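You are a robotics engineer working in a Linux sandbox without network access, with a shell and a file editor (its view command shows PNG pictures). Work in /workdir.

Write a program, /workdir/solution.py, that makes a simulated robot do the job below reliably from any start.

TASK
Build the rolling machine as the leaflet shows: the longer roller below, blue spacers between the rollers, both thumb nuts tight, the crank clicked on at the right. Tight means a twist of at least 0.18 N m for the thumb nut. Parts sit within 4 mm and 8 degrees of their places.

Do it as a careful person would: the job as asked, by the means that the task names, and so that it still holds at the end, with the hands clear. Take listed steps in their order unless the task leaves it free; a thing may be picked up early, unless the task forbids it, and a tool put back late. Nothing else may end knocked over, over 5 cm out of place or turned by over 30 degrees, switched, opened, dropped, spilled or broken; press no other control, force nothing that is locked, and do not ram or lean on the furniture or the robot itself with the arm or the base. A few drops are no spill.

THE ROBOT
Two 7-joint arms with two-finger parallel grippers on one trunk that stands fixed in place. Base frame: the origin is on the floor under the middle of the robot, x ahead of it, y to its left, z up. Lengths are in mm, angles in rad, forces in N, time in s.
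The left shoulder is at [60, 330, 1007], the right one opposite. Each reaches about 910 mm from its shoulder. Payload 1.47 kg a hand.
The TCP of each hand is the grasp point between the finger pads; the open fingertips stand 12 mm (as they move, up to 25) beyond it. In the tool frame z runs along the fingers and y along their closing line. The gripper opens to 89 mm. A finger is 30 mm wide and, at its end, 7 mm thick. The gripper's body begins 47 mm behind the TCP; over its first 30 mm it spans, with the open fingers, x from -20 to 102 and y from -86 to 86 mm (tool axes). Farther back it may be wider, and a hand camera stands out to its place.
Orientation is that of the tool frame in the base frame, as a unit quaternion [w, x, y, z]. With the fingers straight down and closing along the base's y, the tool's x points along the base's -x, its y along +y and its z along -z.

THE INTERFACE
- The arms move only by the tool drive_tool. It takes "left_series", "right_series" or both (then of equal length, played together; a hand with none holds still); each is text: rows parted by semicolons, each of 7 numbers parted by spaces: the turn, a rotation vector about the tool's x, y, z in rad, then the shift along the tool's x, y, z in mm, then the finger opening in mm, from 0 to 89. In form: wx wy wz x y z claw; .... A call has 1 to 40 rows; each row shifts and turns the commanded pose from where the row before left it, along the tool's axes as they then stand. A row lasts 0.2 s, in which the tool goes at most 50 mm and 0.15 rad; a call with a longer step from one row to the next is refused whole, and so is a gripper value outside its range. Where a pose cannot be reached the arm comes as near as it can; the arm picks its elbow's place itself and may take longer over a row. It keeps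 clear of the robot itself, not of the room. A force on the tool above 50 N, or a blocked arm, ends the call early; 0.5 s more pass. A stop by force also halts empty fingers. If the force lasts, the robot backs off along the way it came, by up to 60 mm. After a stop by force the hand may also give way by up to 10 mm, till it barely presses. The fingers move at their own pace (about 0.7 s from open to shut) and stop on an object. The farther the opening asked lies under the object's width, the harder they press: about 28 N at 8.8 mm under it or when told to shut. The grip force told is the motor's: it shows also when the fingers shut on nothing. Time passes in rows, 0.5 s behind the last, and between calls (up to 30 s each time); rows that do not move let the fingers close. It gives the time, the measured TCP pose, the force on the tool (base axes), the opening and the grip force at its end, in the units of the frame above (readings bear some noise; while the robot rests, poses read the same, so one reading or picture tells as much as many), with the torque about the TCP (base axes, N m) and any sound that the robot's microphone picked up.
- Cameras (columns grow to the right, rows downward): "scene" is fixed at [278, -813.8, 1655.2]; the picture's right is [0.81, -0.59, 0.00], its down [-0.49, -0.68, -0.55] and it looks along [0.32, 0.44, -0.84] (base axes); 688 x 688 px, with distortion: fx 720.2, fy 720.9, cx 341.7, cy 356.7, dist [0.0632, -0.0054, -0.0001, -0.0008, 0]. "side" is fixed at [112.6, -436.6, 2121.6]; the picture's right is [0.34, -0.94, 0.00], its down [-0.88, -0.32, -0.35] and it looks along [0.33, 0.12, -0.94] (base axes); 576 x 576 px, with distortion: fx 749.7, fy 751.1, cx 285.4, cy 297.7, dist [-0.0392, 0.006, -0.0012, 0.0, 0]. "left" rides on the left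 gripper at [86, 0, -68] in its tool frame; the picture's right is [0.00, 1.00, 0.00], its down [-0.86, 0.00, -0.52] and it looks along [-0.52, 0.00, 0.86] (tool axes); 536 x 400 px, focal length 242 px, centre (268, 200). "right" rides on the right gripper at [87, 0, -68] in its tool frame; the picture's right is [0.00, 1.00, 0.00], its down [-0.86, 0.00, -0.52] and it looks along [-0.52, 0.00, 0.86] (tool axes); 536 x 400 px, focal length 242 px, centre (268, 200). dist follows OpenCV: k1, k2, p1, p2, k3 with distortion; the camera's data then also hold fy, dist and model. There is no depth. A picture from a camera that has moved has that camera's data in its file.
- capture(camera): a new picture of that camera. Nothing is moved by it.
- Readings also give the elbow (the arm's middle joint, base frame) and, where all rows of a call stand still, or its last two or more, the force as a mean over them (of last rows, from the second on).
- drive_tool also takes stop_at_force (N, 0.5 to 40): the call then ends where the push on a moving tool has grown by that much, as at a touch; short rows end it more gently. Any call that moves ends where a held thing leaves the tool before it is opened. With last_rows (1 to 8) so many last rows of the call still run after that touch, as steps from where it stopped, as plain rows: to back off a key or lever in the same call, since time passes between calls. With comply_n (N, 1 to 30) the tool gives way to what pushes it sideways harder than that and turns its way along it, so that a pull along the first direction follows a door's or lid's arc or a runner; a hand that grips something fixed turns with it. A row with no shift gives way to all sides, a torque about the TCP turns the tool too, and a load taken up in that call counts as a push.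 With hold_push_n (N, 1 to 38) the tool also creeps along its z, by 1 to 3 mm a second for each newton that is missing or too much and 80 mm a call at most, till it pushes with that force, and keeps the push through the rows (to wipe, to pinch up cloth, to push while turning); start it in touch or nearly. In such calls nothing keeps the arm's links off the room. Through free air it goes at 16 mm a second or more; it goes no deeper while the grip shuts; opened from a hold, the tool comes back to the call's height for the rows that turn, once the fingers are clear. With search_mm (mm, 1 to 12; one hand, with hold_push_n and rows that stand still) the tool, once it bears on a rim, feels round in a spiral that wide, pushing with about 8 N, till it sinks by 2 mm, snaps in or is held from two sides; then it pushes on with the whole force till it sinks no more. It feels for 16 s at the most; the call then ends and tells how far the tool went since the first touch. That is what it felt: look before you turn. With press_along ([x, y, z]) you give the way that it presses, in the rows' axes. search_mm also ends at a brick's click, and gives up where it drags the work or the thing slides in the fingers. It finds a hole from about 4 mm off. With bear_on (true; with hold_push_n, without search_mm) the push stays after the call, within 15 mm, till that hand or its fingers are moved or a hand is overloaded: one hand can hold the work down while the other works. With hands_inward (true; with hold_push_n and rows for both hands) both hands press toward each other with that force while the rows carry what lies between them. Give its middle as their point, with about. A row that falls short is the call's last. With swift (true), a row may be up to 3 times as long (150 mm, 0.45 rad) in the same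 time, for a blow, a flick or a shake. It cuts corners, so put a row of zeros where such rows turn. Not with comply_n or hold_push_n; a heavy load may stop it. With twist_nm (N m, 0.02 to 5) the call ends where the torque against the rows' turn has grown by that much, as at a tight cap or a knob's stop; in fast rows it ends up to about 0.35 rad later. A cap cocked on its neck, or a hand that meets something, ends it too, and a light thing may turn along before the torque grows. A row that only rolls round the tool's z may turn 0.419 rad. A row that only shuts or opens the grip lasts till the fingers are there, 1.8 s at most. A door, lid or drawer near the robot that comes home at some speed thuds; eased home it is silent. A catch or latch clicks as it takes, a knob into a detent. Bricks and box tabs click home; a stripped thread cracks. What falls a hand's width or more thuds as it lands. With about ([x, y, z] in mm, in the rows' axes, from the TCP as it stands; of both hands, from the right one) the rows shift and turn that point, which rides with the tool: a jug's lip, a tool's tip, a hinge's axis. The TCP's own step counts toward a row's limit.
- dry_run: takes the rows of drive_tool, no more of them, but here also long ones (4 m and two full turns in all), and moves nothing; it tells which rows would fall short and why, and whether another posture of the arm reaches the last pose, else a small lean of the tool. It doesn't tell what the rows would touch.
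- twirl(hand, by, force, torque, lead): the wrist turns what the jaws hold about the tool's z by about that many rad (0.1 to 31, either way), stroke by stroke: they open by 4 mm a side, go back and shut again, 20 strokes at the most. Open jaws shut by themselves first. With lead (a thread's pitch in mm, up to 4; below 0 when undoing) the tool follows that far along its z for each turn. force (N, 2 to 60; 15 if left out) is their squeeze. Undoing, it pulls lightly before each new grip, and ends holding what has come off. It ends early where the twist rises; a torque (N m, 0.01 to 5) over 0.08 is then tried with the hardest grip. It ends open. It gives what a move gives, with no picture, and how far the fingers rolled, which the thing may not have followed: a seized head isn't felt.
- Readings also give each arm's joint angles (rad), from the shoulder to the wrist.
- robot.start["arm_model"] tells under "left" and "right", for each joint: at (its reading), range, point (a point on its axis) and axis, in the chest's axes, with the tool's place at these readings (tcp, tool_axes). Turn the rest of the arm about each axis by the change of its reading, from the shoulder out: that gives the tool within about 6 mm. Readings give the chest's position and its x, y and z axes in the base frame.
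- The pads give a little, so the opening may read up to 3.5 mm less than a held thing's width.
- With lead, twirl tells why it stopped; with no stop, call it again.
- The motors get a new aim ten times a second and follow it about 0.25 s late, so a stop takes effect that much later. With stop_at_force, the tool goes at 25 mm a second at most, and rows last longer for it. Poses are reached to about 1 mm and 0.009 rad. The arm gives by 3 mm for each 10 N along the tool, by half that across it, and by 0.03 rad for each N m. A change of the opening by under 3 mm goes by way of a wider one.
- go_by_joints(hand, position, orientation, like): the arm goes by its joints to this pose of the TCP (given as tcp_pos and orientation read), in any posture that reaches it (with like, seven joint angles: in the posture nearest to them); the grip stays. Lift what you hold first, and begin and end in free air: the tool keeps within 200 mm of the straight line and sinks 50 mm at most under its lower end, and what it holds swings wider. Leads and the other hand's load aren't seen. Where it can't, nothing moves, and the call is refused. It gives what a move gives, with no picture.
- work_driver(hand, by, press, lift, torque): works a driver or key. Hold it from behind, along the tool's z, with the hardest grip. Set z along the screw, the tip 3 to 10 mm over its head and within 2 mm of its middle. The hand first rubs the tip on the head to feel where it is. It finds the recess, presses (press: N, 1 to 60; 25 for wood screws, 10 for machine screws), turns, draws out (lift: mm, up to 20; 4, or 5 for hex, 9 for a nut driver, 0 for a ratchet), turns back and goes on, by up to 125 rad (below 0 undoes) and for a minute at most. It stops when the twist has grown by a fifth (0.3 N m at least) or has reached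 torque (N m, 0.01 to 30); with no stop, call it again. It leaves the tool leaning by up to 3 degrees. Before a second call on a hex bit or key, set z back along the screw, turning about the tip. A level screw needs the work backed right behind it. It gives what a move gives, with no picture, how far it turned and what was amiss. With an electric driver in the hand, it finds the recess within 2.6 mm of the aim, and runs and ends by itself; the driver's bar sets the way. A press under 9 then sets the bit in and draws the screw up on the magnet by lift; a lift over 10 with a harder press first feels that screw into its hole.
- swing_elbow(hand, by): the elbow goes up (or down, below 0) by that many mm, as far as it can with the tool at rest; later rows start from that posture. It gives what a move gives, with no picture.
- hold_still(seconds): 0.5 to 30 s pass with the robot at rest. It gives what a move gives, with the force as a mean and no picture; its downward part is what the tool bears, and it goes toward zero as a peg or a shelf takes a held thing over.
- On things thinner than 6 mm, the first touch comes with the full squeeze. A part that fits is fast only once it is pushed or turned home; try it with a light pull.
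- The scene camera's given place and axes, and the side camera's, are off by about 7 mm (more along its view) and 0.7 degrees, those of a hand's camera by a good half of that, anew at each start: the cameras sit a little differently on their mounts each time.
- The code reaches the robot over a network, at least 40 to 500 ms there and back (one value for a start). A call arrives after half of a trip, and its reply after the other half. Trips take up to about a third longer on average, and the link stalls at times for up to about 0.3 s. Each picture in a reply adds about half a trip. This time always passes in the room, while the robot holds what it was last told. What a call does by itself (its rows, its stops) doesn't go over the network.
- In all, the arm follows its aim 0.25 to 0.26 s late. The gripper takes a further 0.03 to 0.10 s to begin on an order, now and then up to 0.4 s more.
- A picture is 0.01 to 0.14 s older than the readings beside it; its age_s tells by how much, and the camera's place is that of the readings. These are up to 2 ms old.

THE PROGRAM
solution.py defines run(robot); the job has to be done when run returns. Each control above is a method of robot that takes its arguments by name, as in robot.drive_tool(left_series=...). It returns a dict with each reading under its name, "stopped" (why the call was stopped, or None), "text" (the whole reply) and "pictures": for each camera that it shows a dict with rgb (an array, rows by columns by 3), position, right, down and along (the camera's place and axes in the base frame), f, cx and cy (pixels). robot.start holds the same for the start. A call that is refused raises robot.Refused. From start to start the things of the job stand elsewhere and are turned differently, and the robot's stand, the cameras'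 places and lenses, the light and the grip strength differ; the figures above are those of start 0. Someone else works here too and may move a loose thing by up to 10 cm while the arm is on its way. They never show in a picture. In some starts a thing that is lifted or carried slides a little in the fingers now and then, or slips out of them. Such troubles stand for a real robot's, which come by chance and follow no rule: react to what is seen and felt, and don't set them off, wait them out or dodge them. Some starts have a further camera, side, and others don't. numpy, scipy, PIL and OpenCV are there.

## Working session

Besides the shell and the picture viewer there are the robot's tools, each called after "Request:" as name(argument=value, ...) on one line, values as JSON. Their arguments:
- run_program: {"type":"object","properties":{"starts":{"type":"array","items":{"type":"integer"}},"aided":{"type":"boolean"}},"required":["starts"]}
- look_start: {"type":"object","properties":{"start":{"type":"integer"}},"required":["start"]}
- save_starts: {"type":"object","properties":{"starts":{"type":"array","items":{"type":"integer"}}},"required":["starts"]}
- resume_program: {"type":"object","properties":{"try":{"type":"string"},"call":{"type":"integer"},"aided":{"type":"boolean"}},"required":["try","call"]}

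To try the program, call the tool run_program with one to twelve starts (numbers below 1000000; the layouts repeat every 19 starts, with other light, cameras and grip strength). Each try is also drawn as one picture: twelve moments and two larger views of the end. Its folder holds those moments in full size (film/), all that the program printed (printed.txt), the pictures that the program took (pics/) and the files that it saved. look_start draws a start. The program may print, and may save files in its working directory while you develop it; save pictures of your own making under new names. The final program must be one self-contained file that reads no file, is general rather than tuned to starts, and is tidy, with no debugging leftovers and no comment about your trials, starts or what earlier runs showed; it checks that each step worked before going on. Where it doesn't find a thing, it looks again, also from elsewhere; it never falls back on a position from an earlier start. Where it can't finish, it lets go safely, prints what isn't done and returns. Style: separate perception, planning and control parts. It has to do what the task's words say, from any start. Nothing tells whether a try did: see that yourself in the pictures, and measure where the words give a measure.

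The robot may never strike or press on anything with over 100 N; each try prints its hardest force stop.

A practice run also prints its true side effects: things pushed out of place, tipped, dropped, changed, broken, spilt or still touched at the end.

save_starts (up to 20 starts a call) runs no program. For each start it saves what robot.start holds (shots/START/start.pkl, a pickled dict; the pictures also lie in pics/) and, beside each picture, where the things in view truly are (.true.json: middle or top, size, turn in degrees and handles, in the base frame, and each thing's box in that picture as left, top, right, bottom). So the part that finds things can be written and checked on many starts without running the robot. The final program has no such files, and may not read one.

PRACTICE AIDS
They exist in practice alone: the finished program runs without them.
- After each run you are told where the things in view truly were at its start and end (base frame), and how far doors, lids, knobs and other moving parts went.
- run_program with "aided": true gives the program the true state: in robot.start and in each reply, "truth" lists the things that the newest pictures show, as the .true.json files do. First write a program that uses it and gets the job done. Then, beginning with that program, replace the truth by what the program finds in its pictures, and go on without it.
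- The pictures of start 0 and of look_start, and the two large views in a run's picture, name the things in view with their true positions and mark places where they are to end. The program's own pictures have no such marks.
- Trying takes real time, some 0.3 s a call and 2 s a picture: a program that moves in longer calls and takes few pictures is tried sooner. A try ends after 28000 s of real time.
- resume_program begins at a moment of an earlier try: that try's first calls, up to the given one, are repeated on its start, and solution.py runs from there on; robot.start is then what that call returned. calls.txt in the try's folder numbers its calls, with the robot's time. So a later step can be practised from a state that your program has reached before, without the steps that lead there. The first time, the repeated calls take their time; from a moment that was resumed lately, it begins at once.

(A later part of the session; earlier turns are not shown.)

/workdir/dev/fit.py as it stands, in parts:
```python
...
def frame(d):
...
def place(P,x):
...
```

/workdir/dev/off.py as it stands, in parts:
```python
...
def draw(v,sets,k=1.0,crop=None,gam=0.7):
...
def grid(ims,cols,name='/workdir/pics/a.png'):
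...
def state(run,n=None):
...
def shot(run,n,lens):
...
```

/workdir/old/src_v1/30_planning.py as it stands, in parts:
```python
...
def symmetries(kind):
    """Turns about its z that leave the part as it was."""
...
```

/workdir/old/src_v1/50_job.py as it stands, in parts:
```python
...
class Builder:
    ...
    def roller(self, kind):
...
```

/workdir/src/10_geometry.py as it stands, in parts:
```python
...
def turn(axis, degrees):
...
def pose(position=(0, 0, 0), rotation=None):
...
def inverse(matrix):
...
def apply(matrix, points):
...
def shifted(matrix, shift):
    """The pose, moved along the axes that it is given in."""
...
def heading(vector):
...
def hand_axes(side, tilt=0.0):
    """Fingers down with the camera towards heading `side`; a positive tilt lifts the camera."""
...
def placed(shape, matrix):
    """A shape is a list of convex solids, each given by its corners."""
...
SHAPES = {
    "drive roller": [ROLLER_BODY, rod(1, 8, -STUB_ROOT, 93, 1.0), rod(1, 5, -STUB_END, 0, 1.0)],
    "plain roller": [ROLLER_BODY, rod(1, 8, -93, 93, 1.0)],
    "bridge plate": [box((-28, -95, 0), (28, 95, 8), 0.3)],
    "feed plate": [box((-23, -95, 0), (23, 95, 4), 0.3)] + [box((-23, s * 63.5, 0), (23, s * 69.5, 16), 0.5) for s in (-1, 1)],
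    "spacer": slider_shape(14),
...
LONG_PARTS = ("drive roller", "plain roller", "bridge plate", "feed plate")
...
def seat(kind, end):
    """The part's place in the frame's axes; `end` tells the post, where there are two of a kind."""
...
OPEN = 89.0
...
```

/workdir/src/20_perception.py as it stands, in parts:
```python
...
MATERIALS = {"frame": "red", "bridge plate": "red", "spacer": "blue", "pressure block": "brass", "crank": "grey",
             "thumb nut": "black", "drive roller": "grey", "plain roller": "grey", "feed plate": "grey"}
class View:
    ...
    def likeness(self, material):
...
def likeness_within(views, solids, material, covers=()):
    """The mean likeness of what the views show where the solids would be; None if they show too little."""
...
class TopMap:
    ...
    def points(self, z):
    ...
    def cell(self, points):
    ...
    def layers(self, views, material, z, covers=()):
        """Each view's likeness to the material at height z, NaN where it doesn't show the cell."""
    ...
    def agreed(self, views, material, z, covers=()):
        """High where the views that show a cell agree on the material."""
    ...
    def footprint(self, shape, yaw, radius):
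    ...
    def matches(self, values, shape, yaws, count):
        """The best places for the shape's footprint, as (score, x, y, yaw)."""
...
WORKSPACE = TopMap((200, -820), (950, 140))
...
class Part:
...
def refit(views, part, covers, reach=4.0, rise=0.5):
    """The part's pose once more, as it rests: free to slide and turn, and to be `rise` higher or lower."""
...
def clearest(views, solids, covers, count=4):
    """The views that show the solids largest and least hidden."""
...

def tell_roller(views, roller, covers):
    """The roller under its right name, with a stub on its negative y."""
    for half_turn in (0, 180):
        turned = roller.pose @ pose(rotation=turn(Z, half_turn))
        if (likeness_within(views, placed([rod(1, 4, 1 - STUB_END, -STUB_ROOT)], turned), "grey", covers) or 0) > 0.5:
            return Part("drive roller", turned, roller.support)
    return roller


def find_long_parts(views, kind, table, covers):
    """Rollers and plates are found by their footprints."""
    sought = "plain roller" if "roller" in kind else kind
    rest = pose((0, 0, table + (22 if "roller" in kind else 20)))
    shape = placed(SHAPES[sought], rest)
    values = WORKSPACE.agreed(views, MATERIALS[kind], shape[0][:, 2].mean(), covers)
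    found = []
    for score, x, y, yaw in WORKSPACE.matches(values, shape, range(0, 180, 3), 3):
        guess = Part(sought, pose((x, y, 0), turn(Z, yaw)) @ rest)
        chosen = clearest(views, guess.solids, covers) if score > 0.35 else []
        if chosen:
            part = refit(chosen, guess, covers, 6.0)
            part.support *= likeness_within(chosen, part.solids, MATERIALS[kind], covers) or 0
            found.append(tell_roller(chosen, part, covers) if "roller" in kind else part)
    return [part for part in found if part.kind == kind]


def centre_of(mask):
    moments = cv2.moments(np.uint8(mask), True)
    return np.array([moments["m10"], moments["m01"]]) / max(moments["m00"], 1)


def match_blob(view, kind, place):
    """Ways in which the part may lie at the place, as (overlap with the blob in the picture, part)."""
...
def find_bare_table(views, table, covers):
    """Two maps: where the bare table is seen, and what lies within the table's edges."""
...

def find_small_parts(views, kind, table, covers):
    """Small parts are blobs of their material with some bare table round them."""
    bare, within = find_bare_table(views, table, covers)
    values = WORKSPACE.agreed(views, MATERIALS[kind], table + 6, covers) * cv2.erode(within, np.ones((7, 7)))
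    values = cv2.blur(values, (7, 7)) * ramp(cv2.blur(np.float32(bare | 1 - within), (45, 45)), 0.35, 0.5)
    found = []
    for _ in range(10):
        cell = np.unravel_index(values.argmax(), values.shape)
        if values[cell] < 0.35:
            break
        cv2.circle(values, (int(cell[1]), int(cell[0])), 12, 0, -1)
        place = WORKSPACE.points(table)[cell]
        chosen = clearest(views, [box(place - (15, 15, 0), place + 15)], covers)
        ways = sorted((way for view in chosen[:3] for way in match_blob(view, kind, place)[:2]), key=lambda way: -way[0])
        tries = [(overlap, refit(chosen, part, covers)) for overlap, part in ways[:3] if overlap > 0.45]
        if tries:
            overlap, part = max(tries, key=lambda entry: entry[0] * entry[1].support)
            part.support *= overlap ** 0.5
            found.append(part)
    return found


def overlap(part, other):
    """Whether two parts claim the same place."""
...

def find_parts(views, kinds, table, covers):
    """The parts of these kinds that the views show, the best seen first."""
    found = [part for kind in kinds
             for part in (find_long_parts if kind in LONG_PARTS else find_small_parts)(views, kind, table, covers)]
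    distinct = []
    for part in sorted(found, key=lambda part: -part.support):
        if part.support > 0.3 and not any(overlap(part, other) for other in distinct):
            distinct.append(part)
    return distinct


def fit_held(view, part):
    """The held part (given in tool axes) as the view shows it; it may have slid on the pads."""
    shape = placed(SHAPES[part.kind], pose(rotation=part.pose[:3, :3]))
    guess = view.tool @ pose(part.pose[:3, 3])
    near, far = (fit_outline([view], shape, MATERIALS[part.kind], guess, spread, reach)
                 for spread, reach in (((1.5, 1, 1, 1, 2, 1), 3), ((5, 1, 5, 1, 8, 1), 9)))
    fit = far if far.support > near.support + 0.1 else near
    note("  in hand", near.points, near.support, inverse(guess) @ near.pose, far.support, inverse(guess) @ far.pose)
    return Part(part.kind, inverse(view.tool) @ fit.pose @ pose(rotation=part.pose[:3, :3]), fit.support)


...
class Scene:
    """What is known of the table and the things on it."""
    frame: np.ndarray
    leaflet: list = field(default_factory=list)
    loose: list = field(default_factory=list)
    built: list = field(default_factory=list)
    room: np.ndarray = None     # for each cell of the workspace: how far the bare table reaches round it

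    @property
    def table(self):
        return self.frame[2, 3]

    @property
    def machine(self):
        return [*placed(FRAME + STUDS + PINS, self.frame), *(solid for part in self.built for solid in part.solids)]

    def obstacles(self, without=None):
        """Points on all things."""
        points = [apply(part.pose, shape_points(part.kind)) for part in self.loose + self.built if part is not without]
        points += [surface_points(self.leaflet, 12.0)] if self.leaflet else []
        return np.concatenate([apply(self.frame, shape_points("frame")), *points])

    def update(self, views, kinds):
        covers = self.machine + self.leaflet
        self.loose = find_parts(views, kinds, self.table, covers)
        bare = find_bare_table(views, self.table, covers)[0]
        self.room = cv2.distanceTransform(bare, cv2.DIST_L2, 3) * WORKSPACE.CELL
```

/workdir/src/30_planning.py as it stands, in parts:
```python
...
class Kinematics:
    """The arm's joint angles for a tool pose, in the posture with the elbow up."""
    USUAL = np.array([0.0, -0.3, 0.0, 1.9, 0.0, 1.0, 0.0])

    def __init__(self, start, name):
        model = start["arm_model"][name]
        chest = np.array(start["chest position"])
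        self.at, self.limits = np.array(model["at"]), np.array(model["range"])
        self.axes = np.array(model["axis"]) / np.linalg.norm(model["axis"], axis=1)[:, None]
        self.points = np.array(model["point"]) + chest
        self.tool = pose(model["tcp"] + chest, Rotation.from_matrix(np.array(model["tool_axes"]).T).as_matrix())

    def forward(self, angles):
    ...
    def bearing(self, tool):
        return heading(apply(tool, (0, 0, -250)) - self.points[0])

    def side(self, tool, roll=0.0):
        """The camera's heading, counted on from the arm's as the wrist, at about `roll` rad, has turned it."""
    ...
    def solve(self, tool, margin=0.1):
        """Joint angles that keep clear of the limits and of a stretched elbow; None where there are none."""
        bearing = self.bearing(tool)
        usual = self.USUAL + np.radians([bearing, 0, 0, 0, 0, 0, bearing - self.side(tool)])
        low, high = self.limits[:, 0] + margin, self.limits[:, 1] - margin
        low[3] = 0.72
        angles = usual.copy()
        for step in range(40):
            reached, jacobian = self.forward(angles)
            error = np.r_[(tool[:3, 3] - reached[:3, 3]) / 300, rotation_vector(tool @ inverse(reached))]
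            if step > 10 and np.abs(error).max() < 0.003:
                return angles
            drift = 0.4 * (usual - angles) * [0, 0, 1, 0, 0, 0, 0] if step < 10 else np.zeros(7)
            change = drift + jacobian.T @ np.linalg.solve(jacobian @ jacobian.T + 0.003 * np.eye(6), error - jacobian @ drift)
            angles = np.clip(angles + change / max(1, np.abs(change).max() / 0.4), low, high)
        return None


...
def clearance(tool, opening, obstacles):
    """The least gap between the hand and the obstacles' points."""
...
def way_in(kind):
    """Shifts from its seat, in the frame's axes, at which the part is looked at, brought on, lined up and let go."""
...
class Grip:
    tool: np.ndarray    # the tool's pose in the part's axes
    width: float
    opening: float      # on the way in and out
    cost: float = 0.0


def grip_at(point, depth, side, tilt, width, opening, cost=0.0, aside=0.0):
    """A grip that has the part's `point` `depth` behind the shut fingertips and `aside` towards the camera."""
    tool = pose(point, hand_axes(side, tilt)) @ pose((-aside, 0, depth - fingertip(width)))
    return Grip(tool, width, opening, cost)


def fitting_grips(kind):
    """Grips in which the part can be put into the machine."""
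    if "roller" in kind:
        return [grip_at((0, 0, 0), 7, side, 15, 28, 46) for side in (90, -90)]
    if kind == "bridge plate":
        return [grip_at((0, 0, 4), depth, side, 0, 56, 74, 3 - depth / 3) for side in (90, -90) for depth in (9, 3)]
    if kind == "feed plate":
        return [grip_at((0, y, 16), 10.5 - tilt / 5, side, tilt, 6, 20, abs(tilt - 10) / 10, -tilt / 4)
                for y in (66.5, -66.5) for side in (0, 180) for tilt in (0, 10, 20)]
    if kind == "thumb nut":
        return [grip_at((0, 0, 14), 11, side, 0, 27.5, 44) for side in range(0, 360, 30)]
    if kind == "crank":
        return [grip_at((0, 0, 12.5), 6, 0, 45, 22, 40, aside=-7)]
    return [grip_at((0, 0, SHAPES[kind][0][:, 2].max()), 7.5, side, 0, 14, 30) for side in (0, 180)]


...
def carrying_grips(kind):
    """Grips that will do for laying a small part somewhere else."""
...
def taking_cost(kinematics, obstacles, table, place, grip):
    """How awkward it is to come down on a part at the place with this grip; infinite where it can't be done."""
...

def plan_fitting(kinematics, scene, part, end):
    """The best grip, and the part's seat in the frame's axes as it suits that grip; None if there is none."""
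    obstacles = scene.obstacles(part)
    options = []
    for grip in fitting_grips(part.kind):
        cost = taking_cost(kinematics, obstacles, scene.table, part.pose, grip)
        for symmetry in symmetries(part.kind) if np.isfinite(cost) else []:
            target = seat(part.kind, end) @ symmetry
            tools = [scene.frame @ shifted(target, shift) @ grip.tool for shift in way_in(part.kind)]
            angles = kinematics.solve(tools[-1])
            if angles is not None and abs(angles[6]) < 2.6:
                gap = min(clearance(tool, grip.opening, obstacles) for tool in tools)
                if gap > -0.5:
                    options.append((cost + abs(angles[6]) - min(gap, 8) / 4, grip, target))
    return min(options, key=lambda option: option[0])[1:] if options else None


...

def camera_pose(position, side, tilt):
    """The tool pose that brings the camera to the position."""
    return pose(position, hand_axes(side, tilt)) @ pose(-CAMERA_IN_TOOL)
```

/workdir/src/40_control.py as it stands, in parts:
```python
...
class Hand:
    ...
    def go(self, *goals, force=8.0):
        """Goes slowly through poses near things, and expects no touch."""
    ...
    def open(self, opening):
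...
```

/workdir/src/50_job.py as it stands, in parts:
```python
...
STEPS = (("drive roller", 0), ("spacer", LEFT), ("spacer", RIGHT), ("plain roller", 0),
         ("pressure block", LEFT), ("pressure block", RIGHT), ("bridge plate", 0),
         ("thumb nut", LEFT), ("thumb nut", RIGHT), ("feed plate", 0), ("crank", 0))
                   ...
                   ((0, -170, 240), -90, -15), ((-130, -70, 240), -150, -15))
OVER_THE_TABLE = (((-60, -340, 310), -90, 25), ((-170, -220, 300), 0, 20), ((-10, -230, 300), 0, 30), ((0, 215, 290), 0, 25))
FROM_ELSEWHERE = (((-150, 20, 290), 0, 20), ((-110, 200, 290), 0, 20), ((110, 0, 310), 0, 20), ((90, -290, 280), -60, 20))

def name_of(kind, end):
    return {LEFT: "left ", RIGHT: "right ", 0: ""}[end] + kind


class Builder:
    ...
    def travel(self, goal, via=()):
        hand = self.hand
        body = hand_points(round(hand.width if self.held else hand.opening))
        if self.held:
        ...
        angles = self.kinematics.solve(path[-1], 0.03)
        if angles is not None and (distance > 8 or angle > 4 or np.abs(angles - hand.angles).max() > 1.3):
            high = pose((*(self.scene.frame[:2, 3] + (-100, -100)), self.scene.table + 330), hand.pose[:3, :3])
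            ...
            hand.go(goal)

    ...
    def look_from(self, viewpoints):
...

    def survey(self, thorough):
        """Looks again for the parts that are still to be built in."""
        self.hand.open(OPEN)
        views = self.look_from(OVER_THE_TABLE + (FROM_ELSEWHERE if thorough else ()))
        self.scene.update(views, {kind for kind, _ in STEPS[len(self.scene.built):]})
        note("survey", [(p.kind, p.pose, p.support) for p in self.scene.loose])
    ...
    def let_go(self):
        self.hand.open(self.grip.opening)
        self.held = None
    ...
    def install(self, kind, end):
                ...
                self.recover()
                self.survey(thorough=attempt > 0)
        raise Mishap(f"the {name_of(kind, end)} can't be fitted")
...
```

```bash
cd /workdir/dev && cat > x4.py <<'E'
from off import *
st=state('009_start4'); sc=st['scene']; kin=st['kinematics']
for q4 in (0,.2,.4,.5,.6,.72,.9,1.2):
    a=np.array([0,1.0,0,q4,0,0,0.]); 
    chain=np.eye(4); turns=Rotation.from_rotvec(kin.axes*(a-kin.at)[:,None]).as_matrix(); pts=[]
    for p,r in zip(kin.points,turns): pts.append(apply(chain,p)); chain=chain@pose(p-r@p,r)
    print(q4,[round(np.linalg.norm(p-pts[1])) for p in pts],round(np.linalg.norm((chain@kin.tool)[:3,3]-pts[5])),pts[1].round())
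for run in ('009_start4','009_start0','009_start1'):
  st=state(run); sc=st['scene']; kin=st['kinematics']
  for kind in ('feed plate','bridge plate','crank'):
    p=[p for p in sc.loose if p.kind==kind][0]; ob=sc.obstacles(p)
    if kind=='crank':
        if run!='009_start0': print(run,p.pose[:3,3],[(round(taking_cost(kin,ob,sc.table,p.pose,g),1)) for g in carrying_grips(kind) if np.isfinite(taking_cost(kin,ob,sc.table,p.pose,g))], sc.room[WORKSPACE.cell(apply(sc.frame, [(x, y, 0) for y in (-250, -290, -210, -330) for x in (-20, -70, 30, -120)]))])
        continue
    for g in fitting_grips(kind):
        t=p.pose@g.tool; a=kin.solve(t)
        if abs(kin.side(t))<130: print(run,kind,t[:3,3].round(),round(kin.side(t)),round(clearance(t,g.opening,ob),1),None if a is None else a.round(1),round(taking_cost(kin,ob,sc.table,p.pose,g),1))
  if run=='009_start0':
    sc.built=[Part(k,sc.frame@seat(k,e)) for k,e in STEPS[:9]]; ob=sc.obstacles()
    for g in fitting_grips('feed plate'):
        tools=[sc.frame@shifted(seat('feed plate',0),s)@g.tool for s in way_in('feed plate')]
        print(g.tool[:3,3].round(),round(kin.side(tools[0])),[round(clearance(t,g.opening,ob),1) for t in tools],kin.solve(tools[-1]))
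E
python3 x4.py
```

```text
0 [0, 0, 293, 298, 636, 636, 739] 258 [  60. -330. 1007.]
0.2 [0, 0, 293, 298, 646, 646, 754] 258 [  60. -330. 1007.]
0.4 [0, 0, 293, 298, 649, 649, 762] 258 [  60. -330. 1007.]
0.5 [0, 0, 293, 298, 648, 648, 763] 258 [  60. -330. 1007.]
0.6 [0, 0, 293, 298, 646, 646, 762] 258 [  60. -330. 1007.]
0.72 [0, 0, 293, 298, 641, 641, 759] 258 [  60. -330. 1007.]
0.9 [0, 0, 293, 298, 629, 629, 750] 258 [  60. -330. 1007.]
1.2 [0, 0, 293, 298, 598, 598, 721] 258 [  60. -330. 1007.]
009_start4 feed plate [776.  90. 790.] 1 48.0 None inf
009_start4 feed plate [776.  90. 792.] 1 51.0 None inf
009_start4 feed plate [774.  90. 794.] 1 25.0 None inf
009_start4 feed plate [777. -43. 790.] 1 27.2 None inf
009_start4 feed plate [777. -43. 792.] 1 27.3 None inf
009_start4 feed plate [776. -43. 794.] 1 33.3 [ 0.4  1.1 -0.   1.  -0.2  0.8  0.5] 1.2
009_start4 bridge plate [682.  22. 777.] 91 14.9 [ 0.5  1.2  0.   0.8 -0.   1.2 -1.1] inf
009_start4 bridge plate [682.  22. 783.] 91 14.9 [ 0.5  1.2  0.   0.8 -0.   1.2 -1.1] inf
009_start4 bridge plate [682.  22. 777.] -89 14.9 [ 0.5  1.2  0.   0.8 -0.   1.2  2.1] inf
009_start4 bridge plate [682.  22. 783.] -89 14.9 [ 0.5  1.2  0.   0.8 -0.   1.2  2.1] inf
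009_start4 [ 780.99 -444.79  740.23] [np.float64(1.7), np.float64(2.8), np.float64(3.0), np.float64(4.3), np.float64(5.6), np.float64(2.6), np.float64(2.7), np.float64(4.0), np.float64(6.5), np.float64(2.6), np.float64(3.6), np.float64(4.7), np.float64(2.8), np.float64(4.2), np.float64(5.7), np.float64(3.0), np.float64(4.3), np.float64(5.5), np.float64(1.9), np.float64(3.2), np.float64(3.4), np.float64(3.5), np.float64(3.3), np.float64(3.2)] [34.77 26.56 13.37 12.29 24.83 13.95 11.21 44.83 25.98 13.69 51.57 33.37 39.35  4.65 49.41 43.42]
009_start0 feed plate [ 692. -172.  790.] -12 1.0 [ 0.2  0.8  0.   1.4 -0.   1.   0.5] inf
009_start0 feed plate [ 692. -172.  792.] -12 -8.1 [ 0.3  0.7 -0.   1.6 -0.1  0.7  0.6] inf
009_start0 feed plate [ 691. -171.  795.] -12 -8.1 [ 0.3  0.6 -0.   1.8 -0.3  0.4  0.8] inf
009_start0 feed plate [720. -42. 790.] -12 47.8 None inf
009_start0 feed plate [720. -42. 792.] -12 50.7 [ 0.4  1.  -0.   1.1 -0.1  0.9  0.7] 0.3
009_start0 feed plate [718. -41. 795.] -12 87.6 [ 0.5  0.9 -0.   1.3 -0.3  0.7  0.9] 1.4
009_start0 bridge plate [613. -87. 777.] -102 10.6 [0.4 0.7 0.  1.6 0.  0.8 2.2] 1.0
009_start0 bridge plate [613. -87. 783.] -102 10.6 [0.4 0.7 0.  1.6 0.  0.8 2.2] 3.0
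009_start0 bridge plate [613. -87. 777.] 78 15.7 [ 0.4  0.7  0.   1.6  0.   0.8 -0.9] 0.3
009_start0 bridge plate [613. -87. 783.] 78 15.7 [ 0.4  0.7  0.   1.6  0.   0.8 -0.9] 2.3
[ 0. 66. 30.] 0 [np.float64(25.7), np.float64(13.2), np.float64(6.7), np.float64(-3.3)] [0.19 0.27 0.   2.06 0.   0.81 0.19]
[-0. 66. 32.] 0 [np.float64(33.6), np.float64(16.8), np.float64(7.0), np.float64(-3.3)] [ 0.2   0.18  0.    2.24 -0.07  0.55  0.25]
[-2. 66. 35.] 0 [25.0, np.float64(14.3), np.float64(4.3), np.float64(-3.3)] [ 0.19  0.12  0.01  2.39 -0.23  0.29  0.4 ]
[ 0. 66. 30.] 180 [np.float64(25.7), np.float64(13.2), np.float64(6.7), np.float64(-3.3)] [ 0.19  0.27 -0.    2.06  0.    0.81 -2.95]
[ 0. 66. 32.] 180 [np.float64(29.8), np.float64(12.8), np.float64(4.9), np.float64(-3.3)] None
[ 2. 66. 35.] 180 [np.float64(36.9), np.float64(11.5), np.float64(3.2), np.float64(-4.6)] None
[  0. -66.  30.] 0 [np.float64(16.6), np.float64(13.1), np.float64(1.1), np.float64(-3.3)] [-0.07  0.25  0.    2.1   0.    0.8  -0.07]
[ -0. -66.  32.] 0 [np.float64(19.1), np.float64(14.2), np.float64(3.5), np.float64(-3.1)] [-0.07  0.16 -0.    2.27  0.03  0.54 -0.1 ]
[ -2. -66.  35.] 0 [np.float64(25.6), np.float64(14.3), np.float64(4.3), np.float64(-3.1)] [-0.07  0.1  -0.    2.43  0.1   0.27 -0.16]
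[  0. -66.  30.] -180 [np.float64(16.6), np.float64(13.1), np.float64(1.1), np.float64(-3.3)] None
[  0. -66.  32.] -180 [np.float64(22.7), np.float64(9.4), np.float64(-2.4), np.float64(-6.1)] None
[  2. -66.  35.] -180 [np.float64(27.6), np.float64(5.0), np.float64(-6.1), np.float64(-12.1)] None
009_start1 feed plate [ 735. -127.  790.] -9 20.5 [ 0.3  1.1 -0.   0.9  0.   1.2  0.5] 1.1
009_start1 feed plate [ 735. -127.  792.] -9 41.2 [ 0.3  0.9 -0.   1.2 -0.1  0.8  0.5] 0.2
009_start1 feed plate [ 734. -127.  794.] -9 40.7 [ 0.3  0.8 -0.   1.5 -0.3  0.6  0.7] 1.4
009_start1 feed plate [757.   4. 790.] -9 47.7 None inf
009_start1 feed plate [756.   4. 792.] -9 50.9 None inf
009_start1 feed plate [755.   4. 794.] -9 25.0 [ 0.5  1.1 -0.   0.9 -0.3  0.9  0.8] 1.4
009_start1 bridge plate [652. -47. 776.] -99 15.9 [ 0.4  0.9 -0.   1.3  0.   1.   2.2] 0.7
009_start1 bridge plate [652. -47. 782.] -99 15.9 [ 0.4  0.9 -0.   1.3  0.   1.   2.2] 2.7
009_start1 bridge plate [652. -47. 776.] 81 15.9 [ 0.4  0.9 -0.   1.3  0.   1.  -1. ] 0.3
009_start1 bridge plate [652. -47. 782.] 81 15.9 [ 0.4  0.9 -0.   1.3  0.   1.  -1. ] 2.3
009_start1 [ 632.37 -568.    739.69] [np.float64(0.8), np.float64(1.9), np.float64(1.9), np.float64(2.3), np.float64(3.4), np.float64(3.4), np.float64(1.9), np.float64(2.4), np.float64(3.4), np.float64(2.2), np.float64(3.4), np.float64(3.3), np.float64(4.4), np.float64(2.1), np.float64(3.3), np.float64(3.2), np.float64(4.4), np.float64(5.5), np.float64(1.9), np.float64(3.2), np.float64(3.0), np.float64(4.5), np.float64(1.3), np.float64(1.8), np.float64(3.1), np.float64(2.8), np.float64(4.5), np.float64(0.1), np.float64(1.2), np.float64(1.1), np.float64(2.7), np.float64(4.8), np.float64(1.6), np.float64(2.8), np.float64(2.6), np.float64(4.5), np.float64(6.3), np.float64(1.1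), np.float64(1.6), np.float64(2.7), np.float64(2.6), np.float64(3.9), np.float64(4.7), np.float64(1.7), np.float64(3.0), np.float64(2.8), np.float64(4.5), np.float64(6.0), np.float64(1.9), np.float64(3.2), np.float64(2.9), np.float64(4.5), np.float64(5.7), np.float64(2.9), np.float64(4.0), np.float64(2.0), np.float64(3.3), np.float64(3.3), np.float64(4.4), np.float64(5.6), np.float64(1.8), np.float64(2.2), np.float64(3.3), np.float64(3.3), np.float64(4.4)] [ 9.3  43.93 15.6  39.67 35.6   5.73 15.86 43.17 25.41 21.01 44.9  18.85 49.22 15.28 54.88 45.4 ]
```

```bash
cd /workdir/dev && cat > x5.py <<'E'
from off import *
ims=[]
for run in ('009_start7','009_start1','009_start5'):
    st=state(run); sc=st['scene']; V=[shot(run,n,st['lens']) for n in range(12)]
    v=V[11]
    ims.append(draw(v,[(p.solids,[]) for p in sc.loose if 'roller' in p.kind],1.0))
    ims.append(np.uint8(255*v.likeness('grey')))
    val=WORKSPACE.agreed(V[:2]+V[8:12]+V[2:4],'grey',762,sc.machine+sc.leaflet); ims.append(np.uint8(255*val[::-1,::-1]))
grid(ims,3)
E
python3 x5.py
```

```text
(no output)
```

View /workdir/pics/a.png

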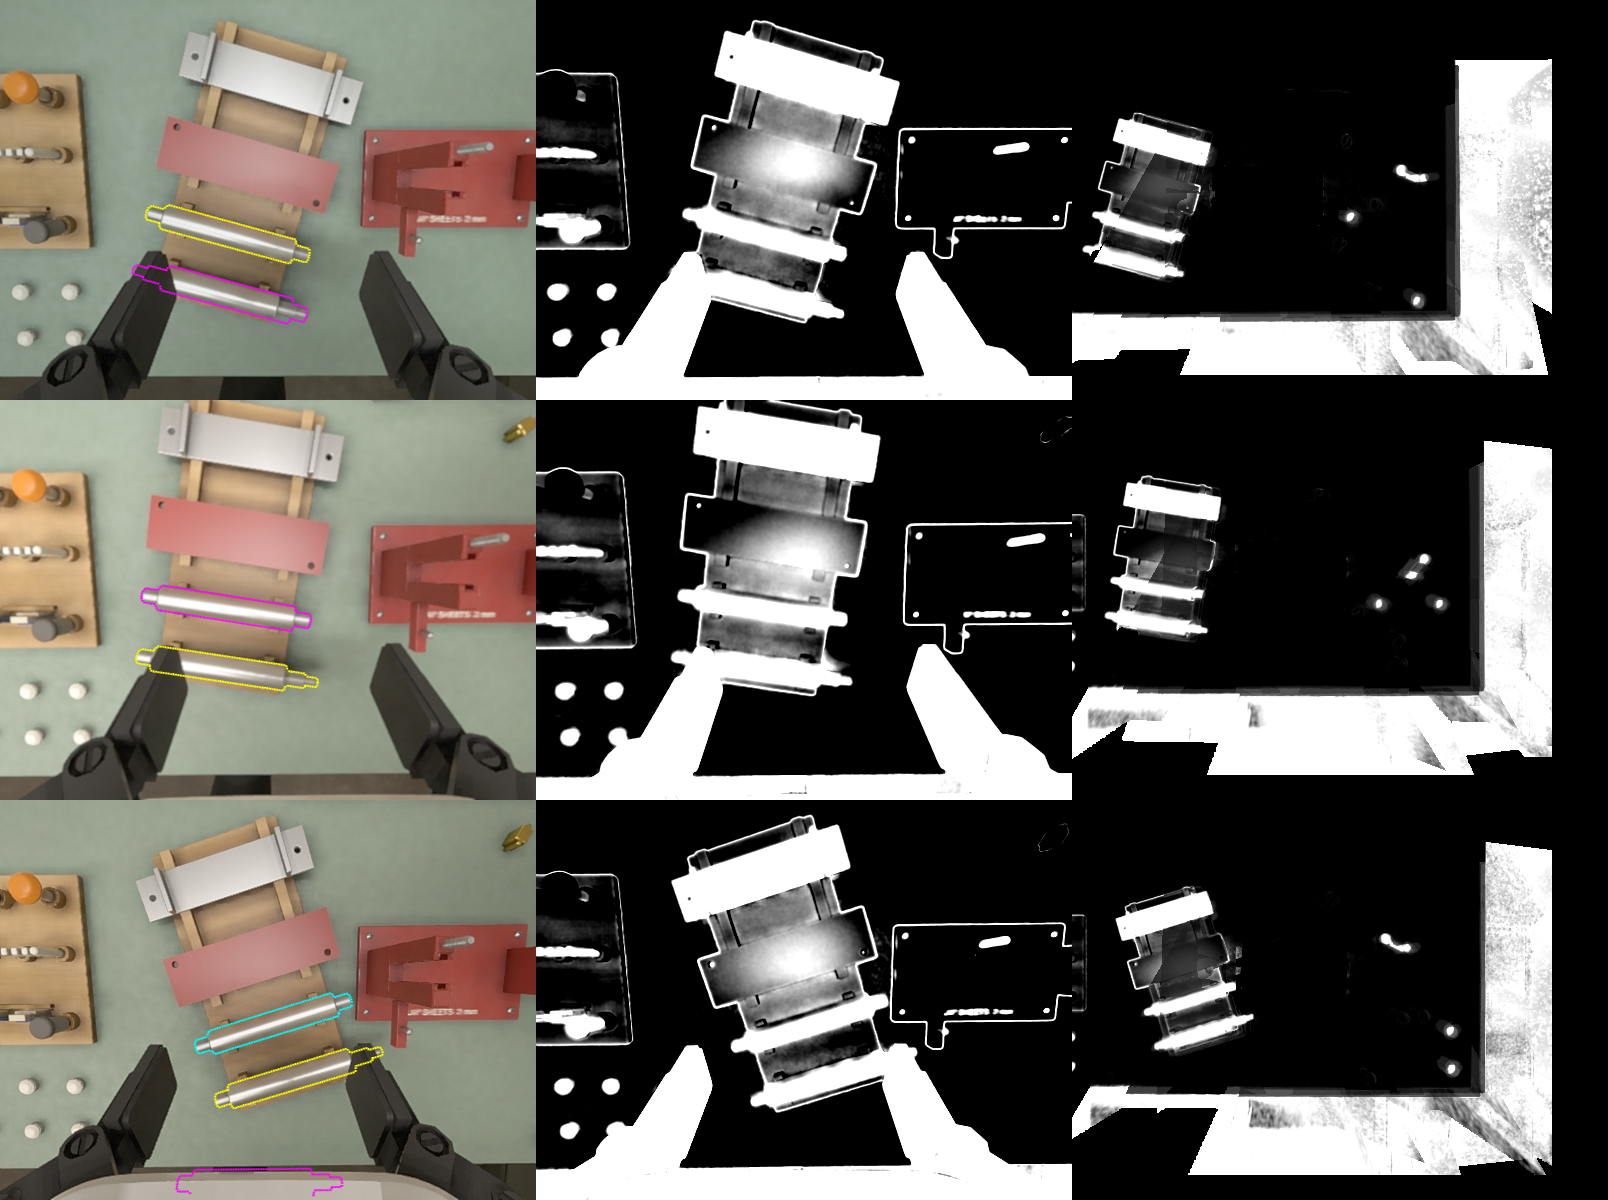

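```bash
cd /workdir && python3 - <<'E'
p='src/20_perception.py'; s=open(p).read()
a=s.index('def tell_roller'); b=s.index('def centre_of')
s=s[:a]+'''def tell_roller(views, roller, covers):
    """The roller under its right name and the right way round, told by how far its ends reach."""
    votes = np.nansum(WORKSPACE.layers(views, "grey", roller.pose[2, 3], covers) - 0.6, axis=0)

    def score(part):
        cells = np.argwhere(WORKSPACE.footprint(SHAPES[part.kind], heading(part.pose[:, 0]), 60)) - 59.5
        return votes[WORKSPACE.cell(part.pose[:2, 3] + cells * WORKSPACE.CELL)].sum()

    return max((Part(kind, roller.pose @ pose((0, shift, 0), turn(Z, yaw))) for shift in range(-24, 25, 2)
                for kind, yaw in (("plain roller", 0), ("drive roller", 0), ("drive roller", 180))), key=score)


def find_long_parts(views, kind, table, within, covers):
    """Rollers and plates are found by their footprints."""
    sought = "plain roller" if "roller" in kind else kind
    rest = pose((0, 0, table + (22 if "roller" in kind else 20)))
    shape = placed(SHAPES[sought], rest)
    values = WORKSPACE.agreed(views, MATERIALS[kind], shape[0][:, 2].mean(), covers) * within
    found = []
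    for score, x, y, yaw in WORKSPACE.matches(values, shape, range(0, 180, 3), 3):
        part = Part(sought, pose((x, y, 0), turn(Z, yaw)) @ rest)
        chosen = clearest(views, part.solids, covers) if score > 0.35 else []
        if chosen:
            part = refit(chosen, part, covers, 6.0)
            if "roller" in kind:
                part = refit(chosen, tell_roller(chosen, part, covers), covers)
            part.support *= likeness_within(chosen, part.solids, MATERIALS[kind], covers) or 0
            found.append(part)
    return [part for part in found if part.kind == kind]


'''+s[b:]
s=s.replace('''def find_small_parts(views, kind, table, covers):
    """Small parts are blobs of their material with some bare table round them."""
    bare, within = find_bare_table(views, table, covers)
''','''def find_small_parts(views, kind, table, bare, within, covers):
    """Small parts are blobs of their material with some bare table round them."""
''')
a=s.index('def find_parts'); b=s.index('def fit_held')
s=s[:a]+s[b:]
a=s.index('    def update(self')
s=s[:a]+'''    def update(self, views, kinds):
        """Finds the loose parts of these kinds anew, and lists the best seen first."""
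        covers = self.machine + self.leaflet
        bare, within = find_bare_table(views, self.table, covers)
        self.room = cv2.distanceTransform(within, cv2.DIST_L2, 3) * WORKSPACE.CELL
        found = []
        for kind in kinds:
            if kind in LONG_PARTS:
                found += find_long_parts(views, kind, self.table, within, covers)
            else:
                found += find_small_parts(views, kind, self.table, bare, within, covers)
        self.loose = []
        for part in sorted(found, key=lambda part: -part.support):
            if part.support > 0.3 and not any(overlap(part, other) for other in self.loose):
                self.loose.append(part)


'''
s=s.replace("# for each cell of the workspace: how far the bare table reaches round it","# for each cell of the workspace: how far it is from the table's edge")
open(p,'w').write(s)

p='src/30_planning.py'; s=open(p).read()
s=s.replace('''        bearing = self.bearing(tool)
        usual =''','''        if np.linalg.norm(apply(tool, (0, 0, -self.HAND_LENGTH)) - self.points[1]) > self.WRIST_REACH:
            return None
        bearing = self.bearing(tool)
        usual =''')
s=s.replace('''    USUAL = np.array([0.0, -0.3, 0.0, 1.9, 0.0, 1.0, 0.0])
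''','''    USUAL = np.array([0.0, -0.3, 0.0, 1.9, 0.0, 1.0, 0.0])
    HAND_LENGTH, WRIST_REACH = 258.0, 641.0
''')
s=s.replace("apply(tool, (0, 0, -250))","apply(tool, (0, 0, -self.HAND_LENGTH))")
s=s.replace('''        low[3] = 0.72
''','''        low[3] = 0.6
''').replace("for step in range(40):","for step in range(30):")
s=s.replace('''        return [grip_at((0, 0, 4), depth, side, 0, 56, 74, 3 - depth / 3) for side in (90, -90) for depth in (9, 3)]''',
'''        return [grip_at((0, 0, 4), depth, side, tilt, 56, 74, cost) for side in (90, -90)
                for depth, tilt, cost in ((9, 0, 0), (9, 15, 1), (9, 30, 2), (3, 0, 2))]''')
s=s.replace('''    cost: float = 0.0


def grip_at''','''    cost: float = 0.0

    @property
    def release(self):
        """The opening for letting go."""
        return self.width + 6


def grip_at''')
s=s.replace("    opening: float      # on the way in and out","    opening: float      # on the way to the part")
a=s.index('def plan_fitting'); b=s.index('def camera_pose')
s=s[:a]+'''def near(points, place, radius):
    return points[np.linalg.norm(points[:, :2] - place[:2, 3], axis=1) < radius]


def plan_fitting(kinematics, scene, part, end):
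    """The best grip, and the part's seat in the frame's axes as it suits that grip; None if there is none."""
    obstacles = scene.obstacles(part)
    round_part, round_frame = near(obstacles, part.pose, 300), near(obstacles, scene.frame, 300)
    takings = [(taking_cost(kinematics, round_part, scene.table, part.pose, grip), grip) for grip in fitting_grips(part.kind)]
    options = []
    for cost, grip in sorted(takings, key=lambda taking: taking[0]):
        for symmetry in symmetries(part.kind):
            target = seat(part.kind, end) @ symmetry
            tools = [scene.frame @ shifted(target, shift) @ grip.tool for shift in way_in(part.kind)]
            roll = abs(np.radians(kinematics.bearing(tools[-1]) - kinematics.side(tools[-1])))
            if np.isfinite(cost) and roll < 2.6:
                options.append((cost + roll, grip, target, tools))
    for _, grip, target, tools in sorted(options, key=lambda option: option[0]):
        if all(kinematics.solve(tool) is not None and clearance(tool, grip.release, round_frame) > 0 for tool in tools):
            return grip, target
    return None


def plan_moving(kinematics, scene, part):
    """A grip and a bare spot to lay the part on, so that it can be taken for fitting; None if there is none."""
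    obstacles = scene.obstacles(part)

    def cost(place, grip):
        return taking_cost(kinematics, near(obstacles, place, 300), scene.table, place, grip)

    grips = sorted(((cost(part.pose, grip), grip) for grip in carrying_grips(part.kind)), key=lambda option: option[0])
    spots = apply(scene.frame, [(x, y, 0) for y in (-250, -290, -210, -330) for x in (-20, -70, 30, -120)])
    for spot in spots[scene.room[WORKSPACE.cell(spots)] > 60]:
        places = [pose(spot, turn(Z, yaw)) for yaw in range(0, 360, 30)]
        places = [place for place in places if not any(len(near(obstacles, place @ pose(solid.mean(axis=0)), 35))
                                                       for solid in SHAPES[part.kind])]
        places = [(min(cost(place, grip) for grip in fitting_grips(part.kind)[:4]), place) for place in places]
        options = [(first + cost(place, grip) + last, grip, place)
                   for first, grip in grips[:4] for last, place in places if np.isfinite(first + last)]
        best = min(options, key=lambda option: option[0], default=[np.inf])
        if np.isfinite(best[0]):
            return best[1:]
    return None


'''+s[b:]
open(p,'w').write(s)

p='src/50_job.py'; s=open(p).read()
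a=s.index('OVER_THE_TABLE ='); b=s.index('def name_of')
s=s[:a]+'''OVER_THE_TABLE = (((-60, -340, 310), -90, 25), ((10, -230, 300), 0, 30), ((-90, -230, 300), 0, 5), ((-90, 0, 300), 0, 5),
                  ((-70, 215, 290), 0, 5), ((10, 215, 290), 0, 25), ((80, 0, 320), 0, 20))


'''+s[b:]
s=s.replace('''    def survey(self, thorough):
        """Looks again for the parts that are still to be built in."""
        self.hand.open(OPEN)
        views = self.look_from(OVER_THE_TABLE + (FROM_ELSEWHERE if thorough else ()))
''','''    def survey(self, aside):
        """Looks again for the parts that are still to be built in, from viewpoints moved `aside`."""
        views = self.look_from([(np.add(offset, aside), side, tilt) for offset, side, tilt in OVER_THE_TABLE])
''').replace("self.survey(thorough=attempt > 0)","self.survey(attempt * np.array([-8, (-1) ** attempt * 20, -10]))")
s=s.replace("self.hand.open(self.grip.opening)","self.hand.open(self.grip.release)").replace("hand.open(self.grip.opening)","hand.open(self.grip.release)")
s=s.replace("np.abs(angles - hand.angles).max() > 1.3):","np.abs(angles - hand.angles)[3:].max() > 1.6):")
open(p,'w').write(s)
E
cd dev && (python3 t11.py -p -r 009_start{0,1,2,3,4,5} > /tmp/o1 2>&1 & python3 t11.py -p -r 009_start{6,7,8,9,10,11} > /tmp/o2 2>&1; wait; cat /tmp/o1 /tmp/o2 | sed 's/space [-0-9.]* *|* *//g; s/press [-0-9.]* *|* *//g')
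```

```text
t 17.1
009_start0 11 frame [ 609. -299.] 0.2 drive 0.58 plain 0.50 bridg 0.80 feed  0.73 crank 0.61 thumb 0.63 thumb 0.56 | FALSE [('drive roller', array([351.,  16.]), np.float64(0.36))]
     drive 90 | plain 90 | pressure block: MOVE [ 4. -0. 30.] c1.0 to [  31. -250.] 150 | bridg 90 y0 c0.0 | thumb 0 | thumb 0 | feed plate: MOVE NONE | crank: MOVE [49.  6. 51.] c3.5 to [ -19. -250.] 30 18.8
t 13.0
009_start1 11 frame [ 611. -299.] 0.2 drive 0.60 plain 0.37 bridg 0.86 feed  0.86 crank 0.57 thumb 0.64 thumb 0.79 | FALSE [('drive roller', array([355.,  27.]), np.float64(0.48))]
     drive 90 | plain 90 | pressure block: MOVE [ 7. -0. 31.] c2.0 to [ -69. -250.] -90 | bridg 90 y-3 c1.0 | thumb 0 | thumb 0 | feed  0 y-66 c1.0 | crank: MOVE [ 0.  0. 28.] c0.0 to [ -19. -250.] -30 5.1
t 16.0
009_start2 11 frame [ 511. -249.] 0.1 drive 0.64 plain 0.48 bridg 0.88 feed  0.65 crank 0.60 thumb 0.91 thumb 0.69 | FALSE []
     drive 90 | plain 90 | bridg 90 y0 c0.0 | thumb 30 | thumb 0 | feed  0 y-66 c0.0 | crank: MOVE [ 4.  0. 31.] c1.0 to [ -20. -250.] -30 9.6
t 15.8
009_start3 11 frame [ 561. -300.] 0.0 drive 0.73 plain 0.49 bridg 0.80 feed  0.89 crank 0.64 thumb 0.71 thumb 0.71 | FALSE []
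     drive 90 | plain 90 | pressure block: MOVE [-4.  0. 30.] c1.0 to [ -20. -250.] 150 | bridg 90 y0 c0.0 | thumb 0 | thumb 0 | feed  0 y-66 c1.0 | crank: MOVE [ 4.  0. 31.] c1.0 to [ -20. -250.] -30 6.6
t 14.1
009_start4 11 frame [ 660. -249.] -0.2 drive 0.69 plain 0.44 bridg 0.73 feed  0.78 crank 0.68 thumb 0.58 thumb 0.66 | FALSE [('drive roller', array([408.,  70.]), np.float64(0.36))]
     drive 90 | spacer: MOVE [ 0.  0. 27.] c0.0 to [-121. -249.] 150 | plain 90 | pressure block: MOVE [-4.  0. 30.] c1.0 to [-121. -249.] 150 | bridge plate: MOVE NONE | thumb nut: MOVE [ 0.  0. 27.] c0.0 to [ -21. -250.] -30 | thumb -0 | feed plate: MOVE NONE | crank: MOVE [-4. -6. 32.] c2.0 to [ -21. -250.] -30 24.3
t 14.1
009_start5 11 frame [ 609. -301.] -0.1 drive 0.66 MISSED plain roller [551. -96.] bridg 0.89 feed  0.88 crank 0.57 thumb 0.79 thumb 0.77 | FALSE [('drive roller', array([551., -98.]), np.float64(0.5)), ('drive roller', array([357.,  30.]), np.float64(0.31))]
     drive 90 | NONE plain roller | pressure block: MOVE [-7.  0. 31.] c2.0 to [ -21. -250.] -30 | bridg 90 y0 c0.0 | thumb -0 | thumb -0 | feed  -0 y-66 c1.0 | crank: MOVE [ 0.  0. 28.] c0.0 to [ -21. -250.] -30 4.8
t 15.8
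009_start6 11 frame [ 560. -251.] -0.0 drive 0.74 plain 0.40 bridg 0.67 feed  0.80 crank 0.64 thumb 0.67 thumb 0.66 | FALSE []
     drive 90 | plain 90 | bridg 90 y0 c0.0 | thumb 30 | thumb -0 | feed  -0 y-66 c1.0 | crank: MOVE [ 0.  0. 28.] c0.0 to [ -20. -250.] -30 3.9
t 14.7
009_start7 11 frame [ 561. -250.] 0.3 drive 0.50 plain 0.53 bridg 0.79 feed  0.75 crank 0.58 thumb 0.79 thumb 0.60 | FALSE [('drive roller', array([302.,  38.]), np.float64(0.35))]
     drive 90 | plain 90 | bridg 90 y0 c0.0 | thumb 30 | thumb 0 | feed  0 y-66 c0.0 | crank -90 2.0
t 14.6
009_start8 11 frame [ 559. -250.] 0.2 drive 0.72 plain 0.52 bridg 0.90 feed  0.80 crank 0.60 thumb 0.66 thumb 0.59 | FALSE [('drive roller', array([302.,  43.]), np.float64(0.35))]
     drive 90 | plain 90 | bridg 90 y0 c0.0 | thumb 30 | thumb 0 | feed  0 y-66 c0.0 | crank -90 2.0
t 14.3
009_start9 11 frame [ 560. -249.] 0.1 drive 0.54 plain 0.40 bridg 0.89 feed  0.79 crank 0.57 thumb 0.70 thumb 0.76 | FALSE [('drive roller', array([306.,  87.]), np.float64(0.32))]
     drive 90 | plain 90 | bridg 90 y0 c0.0 | thumb 30 | thumb 0 | feed  0 y-66 c0.0 | crank: MOVE [ 0.  0. 28.] c0.0 to [ -20. -250.] -30 5.0
t 14.6
009_start10 11 frame [ 559. -351.] 0.2 drive 0.64 plain 0.63 bridg 0.89 feed  0.50 crank 0.54 thumb 0.59 thumb 0.61 | FALSE []
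     drive -90 | plain -90 | bridg -90 y0 c0.0 | thumb 0 | thumb 0 | feed  0 y-66 c0.0 | crank -90 2.1
t 14.9
009_start11 11 frame [ 510. -299.] 0.2 MISSED drive roller [ 369.51 -107.62] plain 0.56 bridg 0.84 feed  0.67 crank 0.60 thumb 0.66 thumb 0.75 | FALSE [('drive roller', array([252.,  23.]), np.float64(0.55)), ('drive roller', array([ 252., -131.]), np.float64(0.43))]
     drive 90 | plain 90 | bridg 90 y0 c0.0 | thumb 0 | thumb 0 | feed  0 y-66 c0.0 | crank: MOVE [ 0.  0. 28.] c0.0 to [ -19. -250.] -30 5.3
```

```bash
cd /workdir/dev && cat > x4.py <<'E'
from off import *
st=state('009_start4'); sc=st['scene']; kin=st['kinematics']
print(kin.points,kin.axes,kin.tool,kin.at)
print(apply(inverse(kin.tool),kin.points))
kin.WRIST_REACH=700
for z in (880,900,915,930):
  t=pose((679.5,-166,z),hand_axes(0)); a=kin.solve(t); print(z,a,np.linalg.norm(apply(t,(0,0,-258))-kin.points[1]))
E
python3 x4.py
```

```text
[[  60.2 -330.1 1007. ]
 [  60.2 -330.1 1007. ]
 [ -36.4 -163.1 1227.5]
 [   4.1 -178.7 1257. ]
 [ 298.7 -350.4 1340.9]
 [ 298.7 -350.4 1340.9]
 [ 361.1 -393.7 1243.9]] [[ 0.    0.    1.  ]
 [ 0.87  0.5   0.  ]
 [-0.33  0.57  0.75]
 [ 0.54  0.77 -0.34]
 [ 0.82 -0.57  0.03]
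 [ 0.57  0.82  0.  ]
 [ 0.    0.   -1.  ]] [[  -1.     0.     0.   361.1]
 [   0.     1.     0.  -393.7]
 [   0.     0.    -1.  1094.1]
 [   0.     0.     0.     1. ]] [-1.05 -0.72  0.55  2.18  0.35  1.6   2.54]
[[ 300.91   63.54   87.1 ]
 [ 300.91   63.54   87.1 ]
 [ 397.55  230.52 -133.4 ]
 [ 357.04  214.93 -162.9 ]
 [  62.41   43.29 -246.8 ]
 [  62.41   43.29 -246.8 ]
 [   0.      0.   -149.8 ]]
880 [0.26 0.67 0.   1.35 0.   1.12 0.26] 653.9283599906032
900 [0.26 0.65 0.   1.32 0.   1.17 0.26] 658.2266327033569
915 [0.26 0.64 0.   1.29 0.   1.21 0.26] 661.8287542861824
930 [0.26 0.63 0.   1.26 0.   1.25 0.26] 665.7494273373428
```

```bash
cd /workdir && python3 - <<'E'
p='src/30_planning.py'; s=open(p).read()
s=s.replace('''        if np.linalg.norm(apply(tool, (0, 0, -self.HAND_LENGTH)) - self.points[1]) > self.WRIST_REACH:
            return None
''','').replace('''    HAND_LENGTH, WRIST_REACH = 258.0, 641.0
''','').replace("-self.HAND_LENGTH","-250").replace("low[3] = 0.6","low[3] = 0.72").replace("range(30):","range(40):")
open(p,'w').write(s)
E
cd dev && cat > x5.py <<'E'
from off import *
ims=[]
for run in ('009_start11','009_start5','009_start1'):
    st=state(run); sc=st['scene']; V=[shot(run,n,st['lens']) for n in range(12)]
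    vs=V[:2]+V[8:12]+V[2:4]; cov=sc.machine+sc.leaflet
    bare,within=find_bare_table(vs,sc.table,cov)
    ims.append(np.uint8(127*(bare+within)[::-1,::-1]))
    val=WORKSPACE.agreed(vs,'grey',762,cov)*within; ims.append(np.uint8(255*val[::-1,::-1]))
    p=[p for p in sc.loose if p.kind=='plain roller'][0]; ch=clearest(vs,p.solids,cov); print([V.index(c) for c in ch])
    ims.append(np.uint8(np.clip(128+100*np.nansum(WORKSPACE.layers(ch,'grey',762,cov)-.6,axis=0),0,255)[::-1,::-1]))
grid(ims,3)
E
python3 x5.py
```

```text
[11, 1, 3, 0]
[11, 1, 3, 0]
[11, 1, 3]
```

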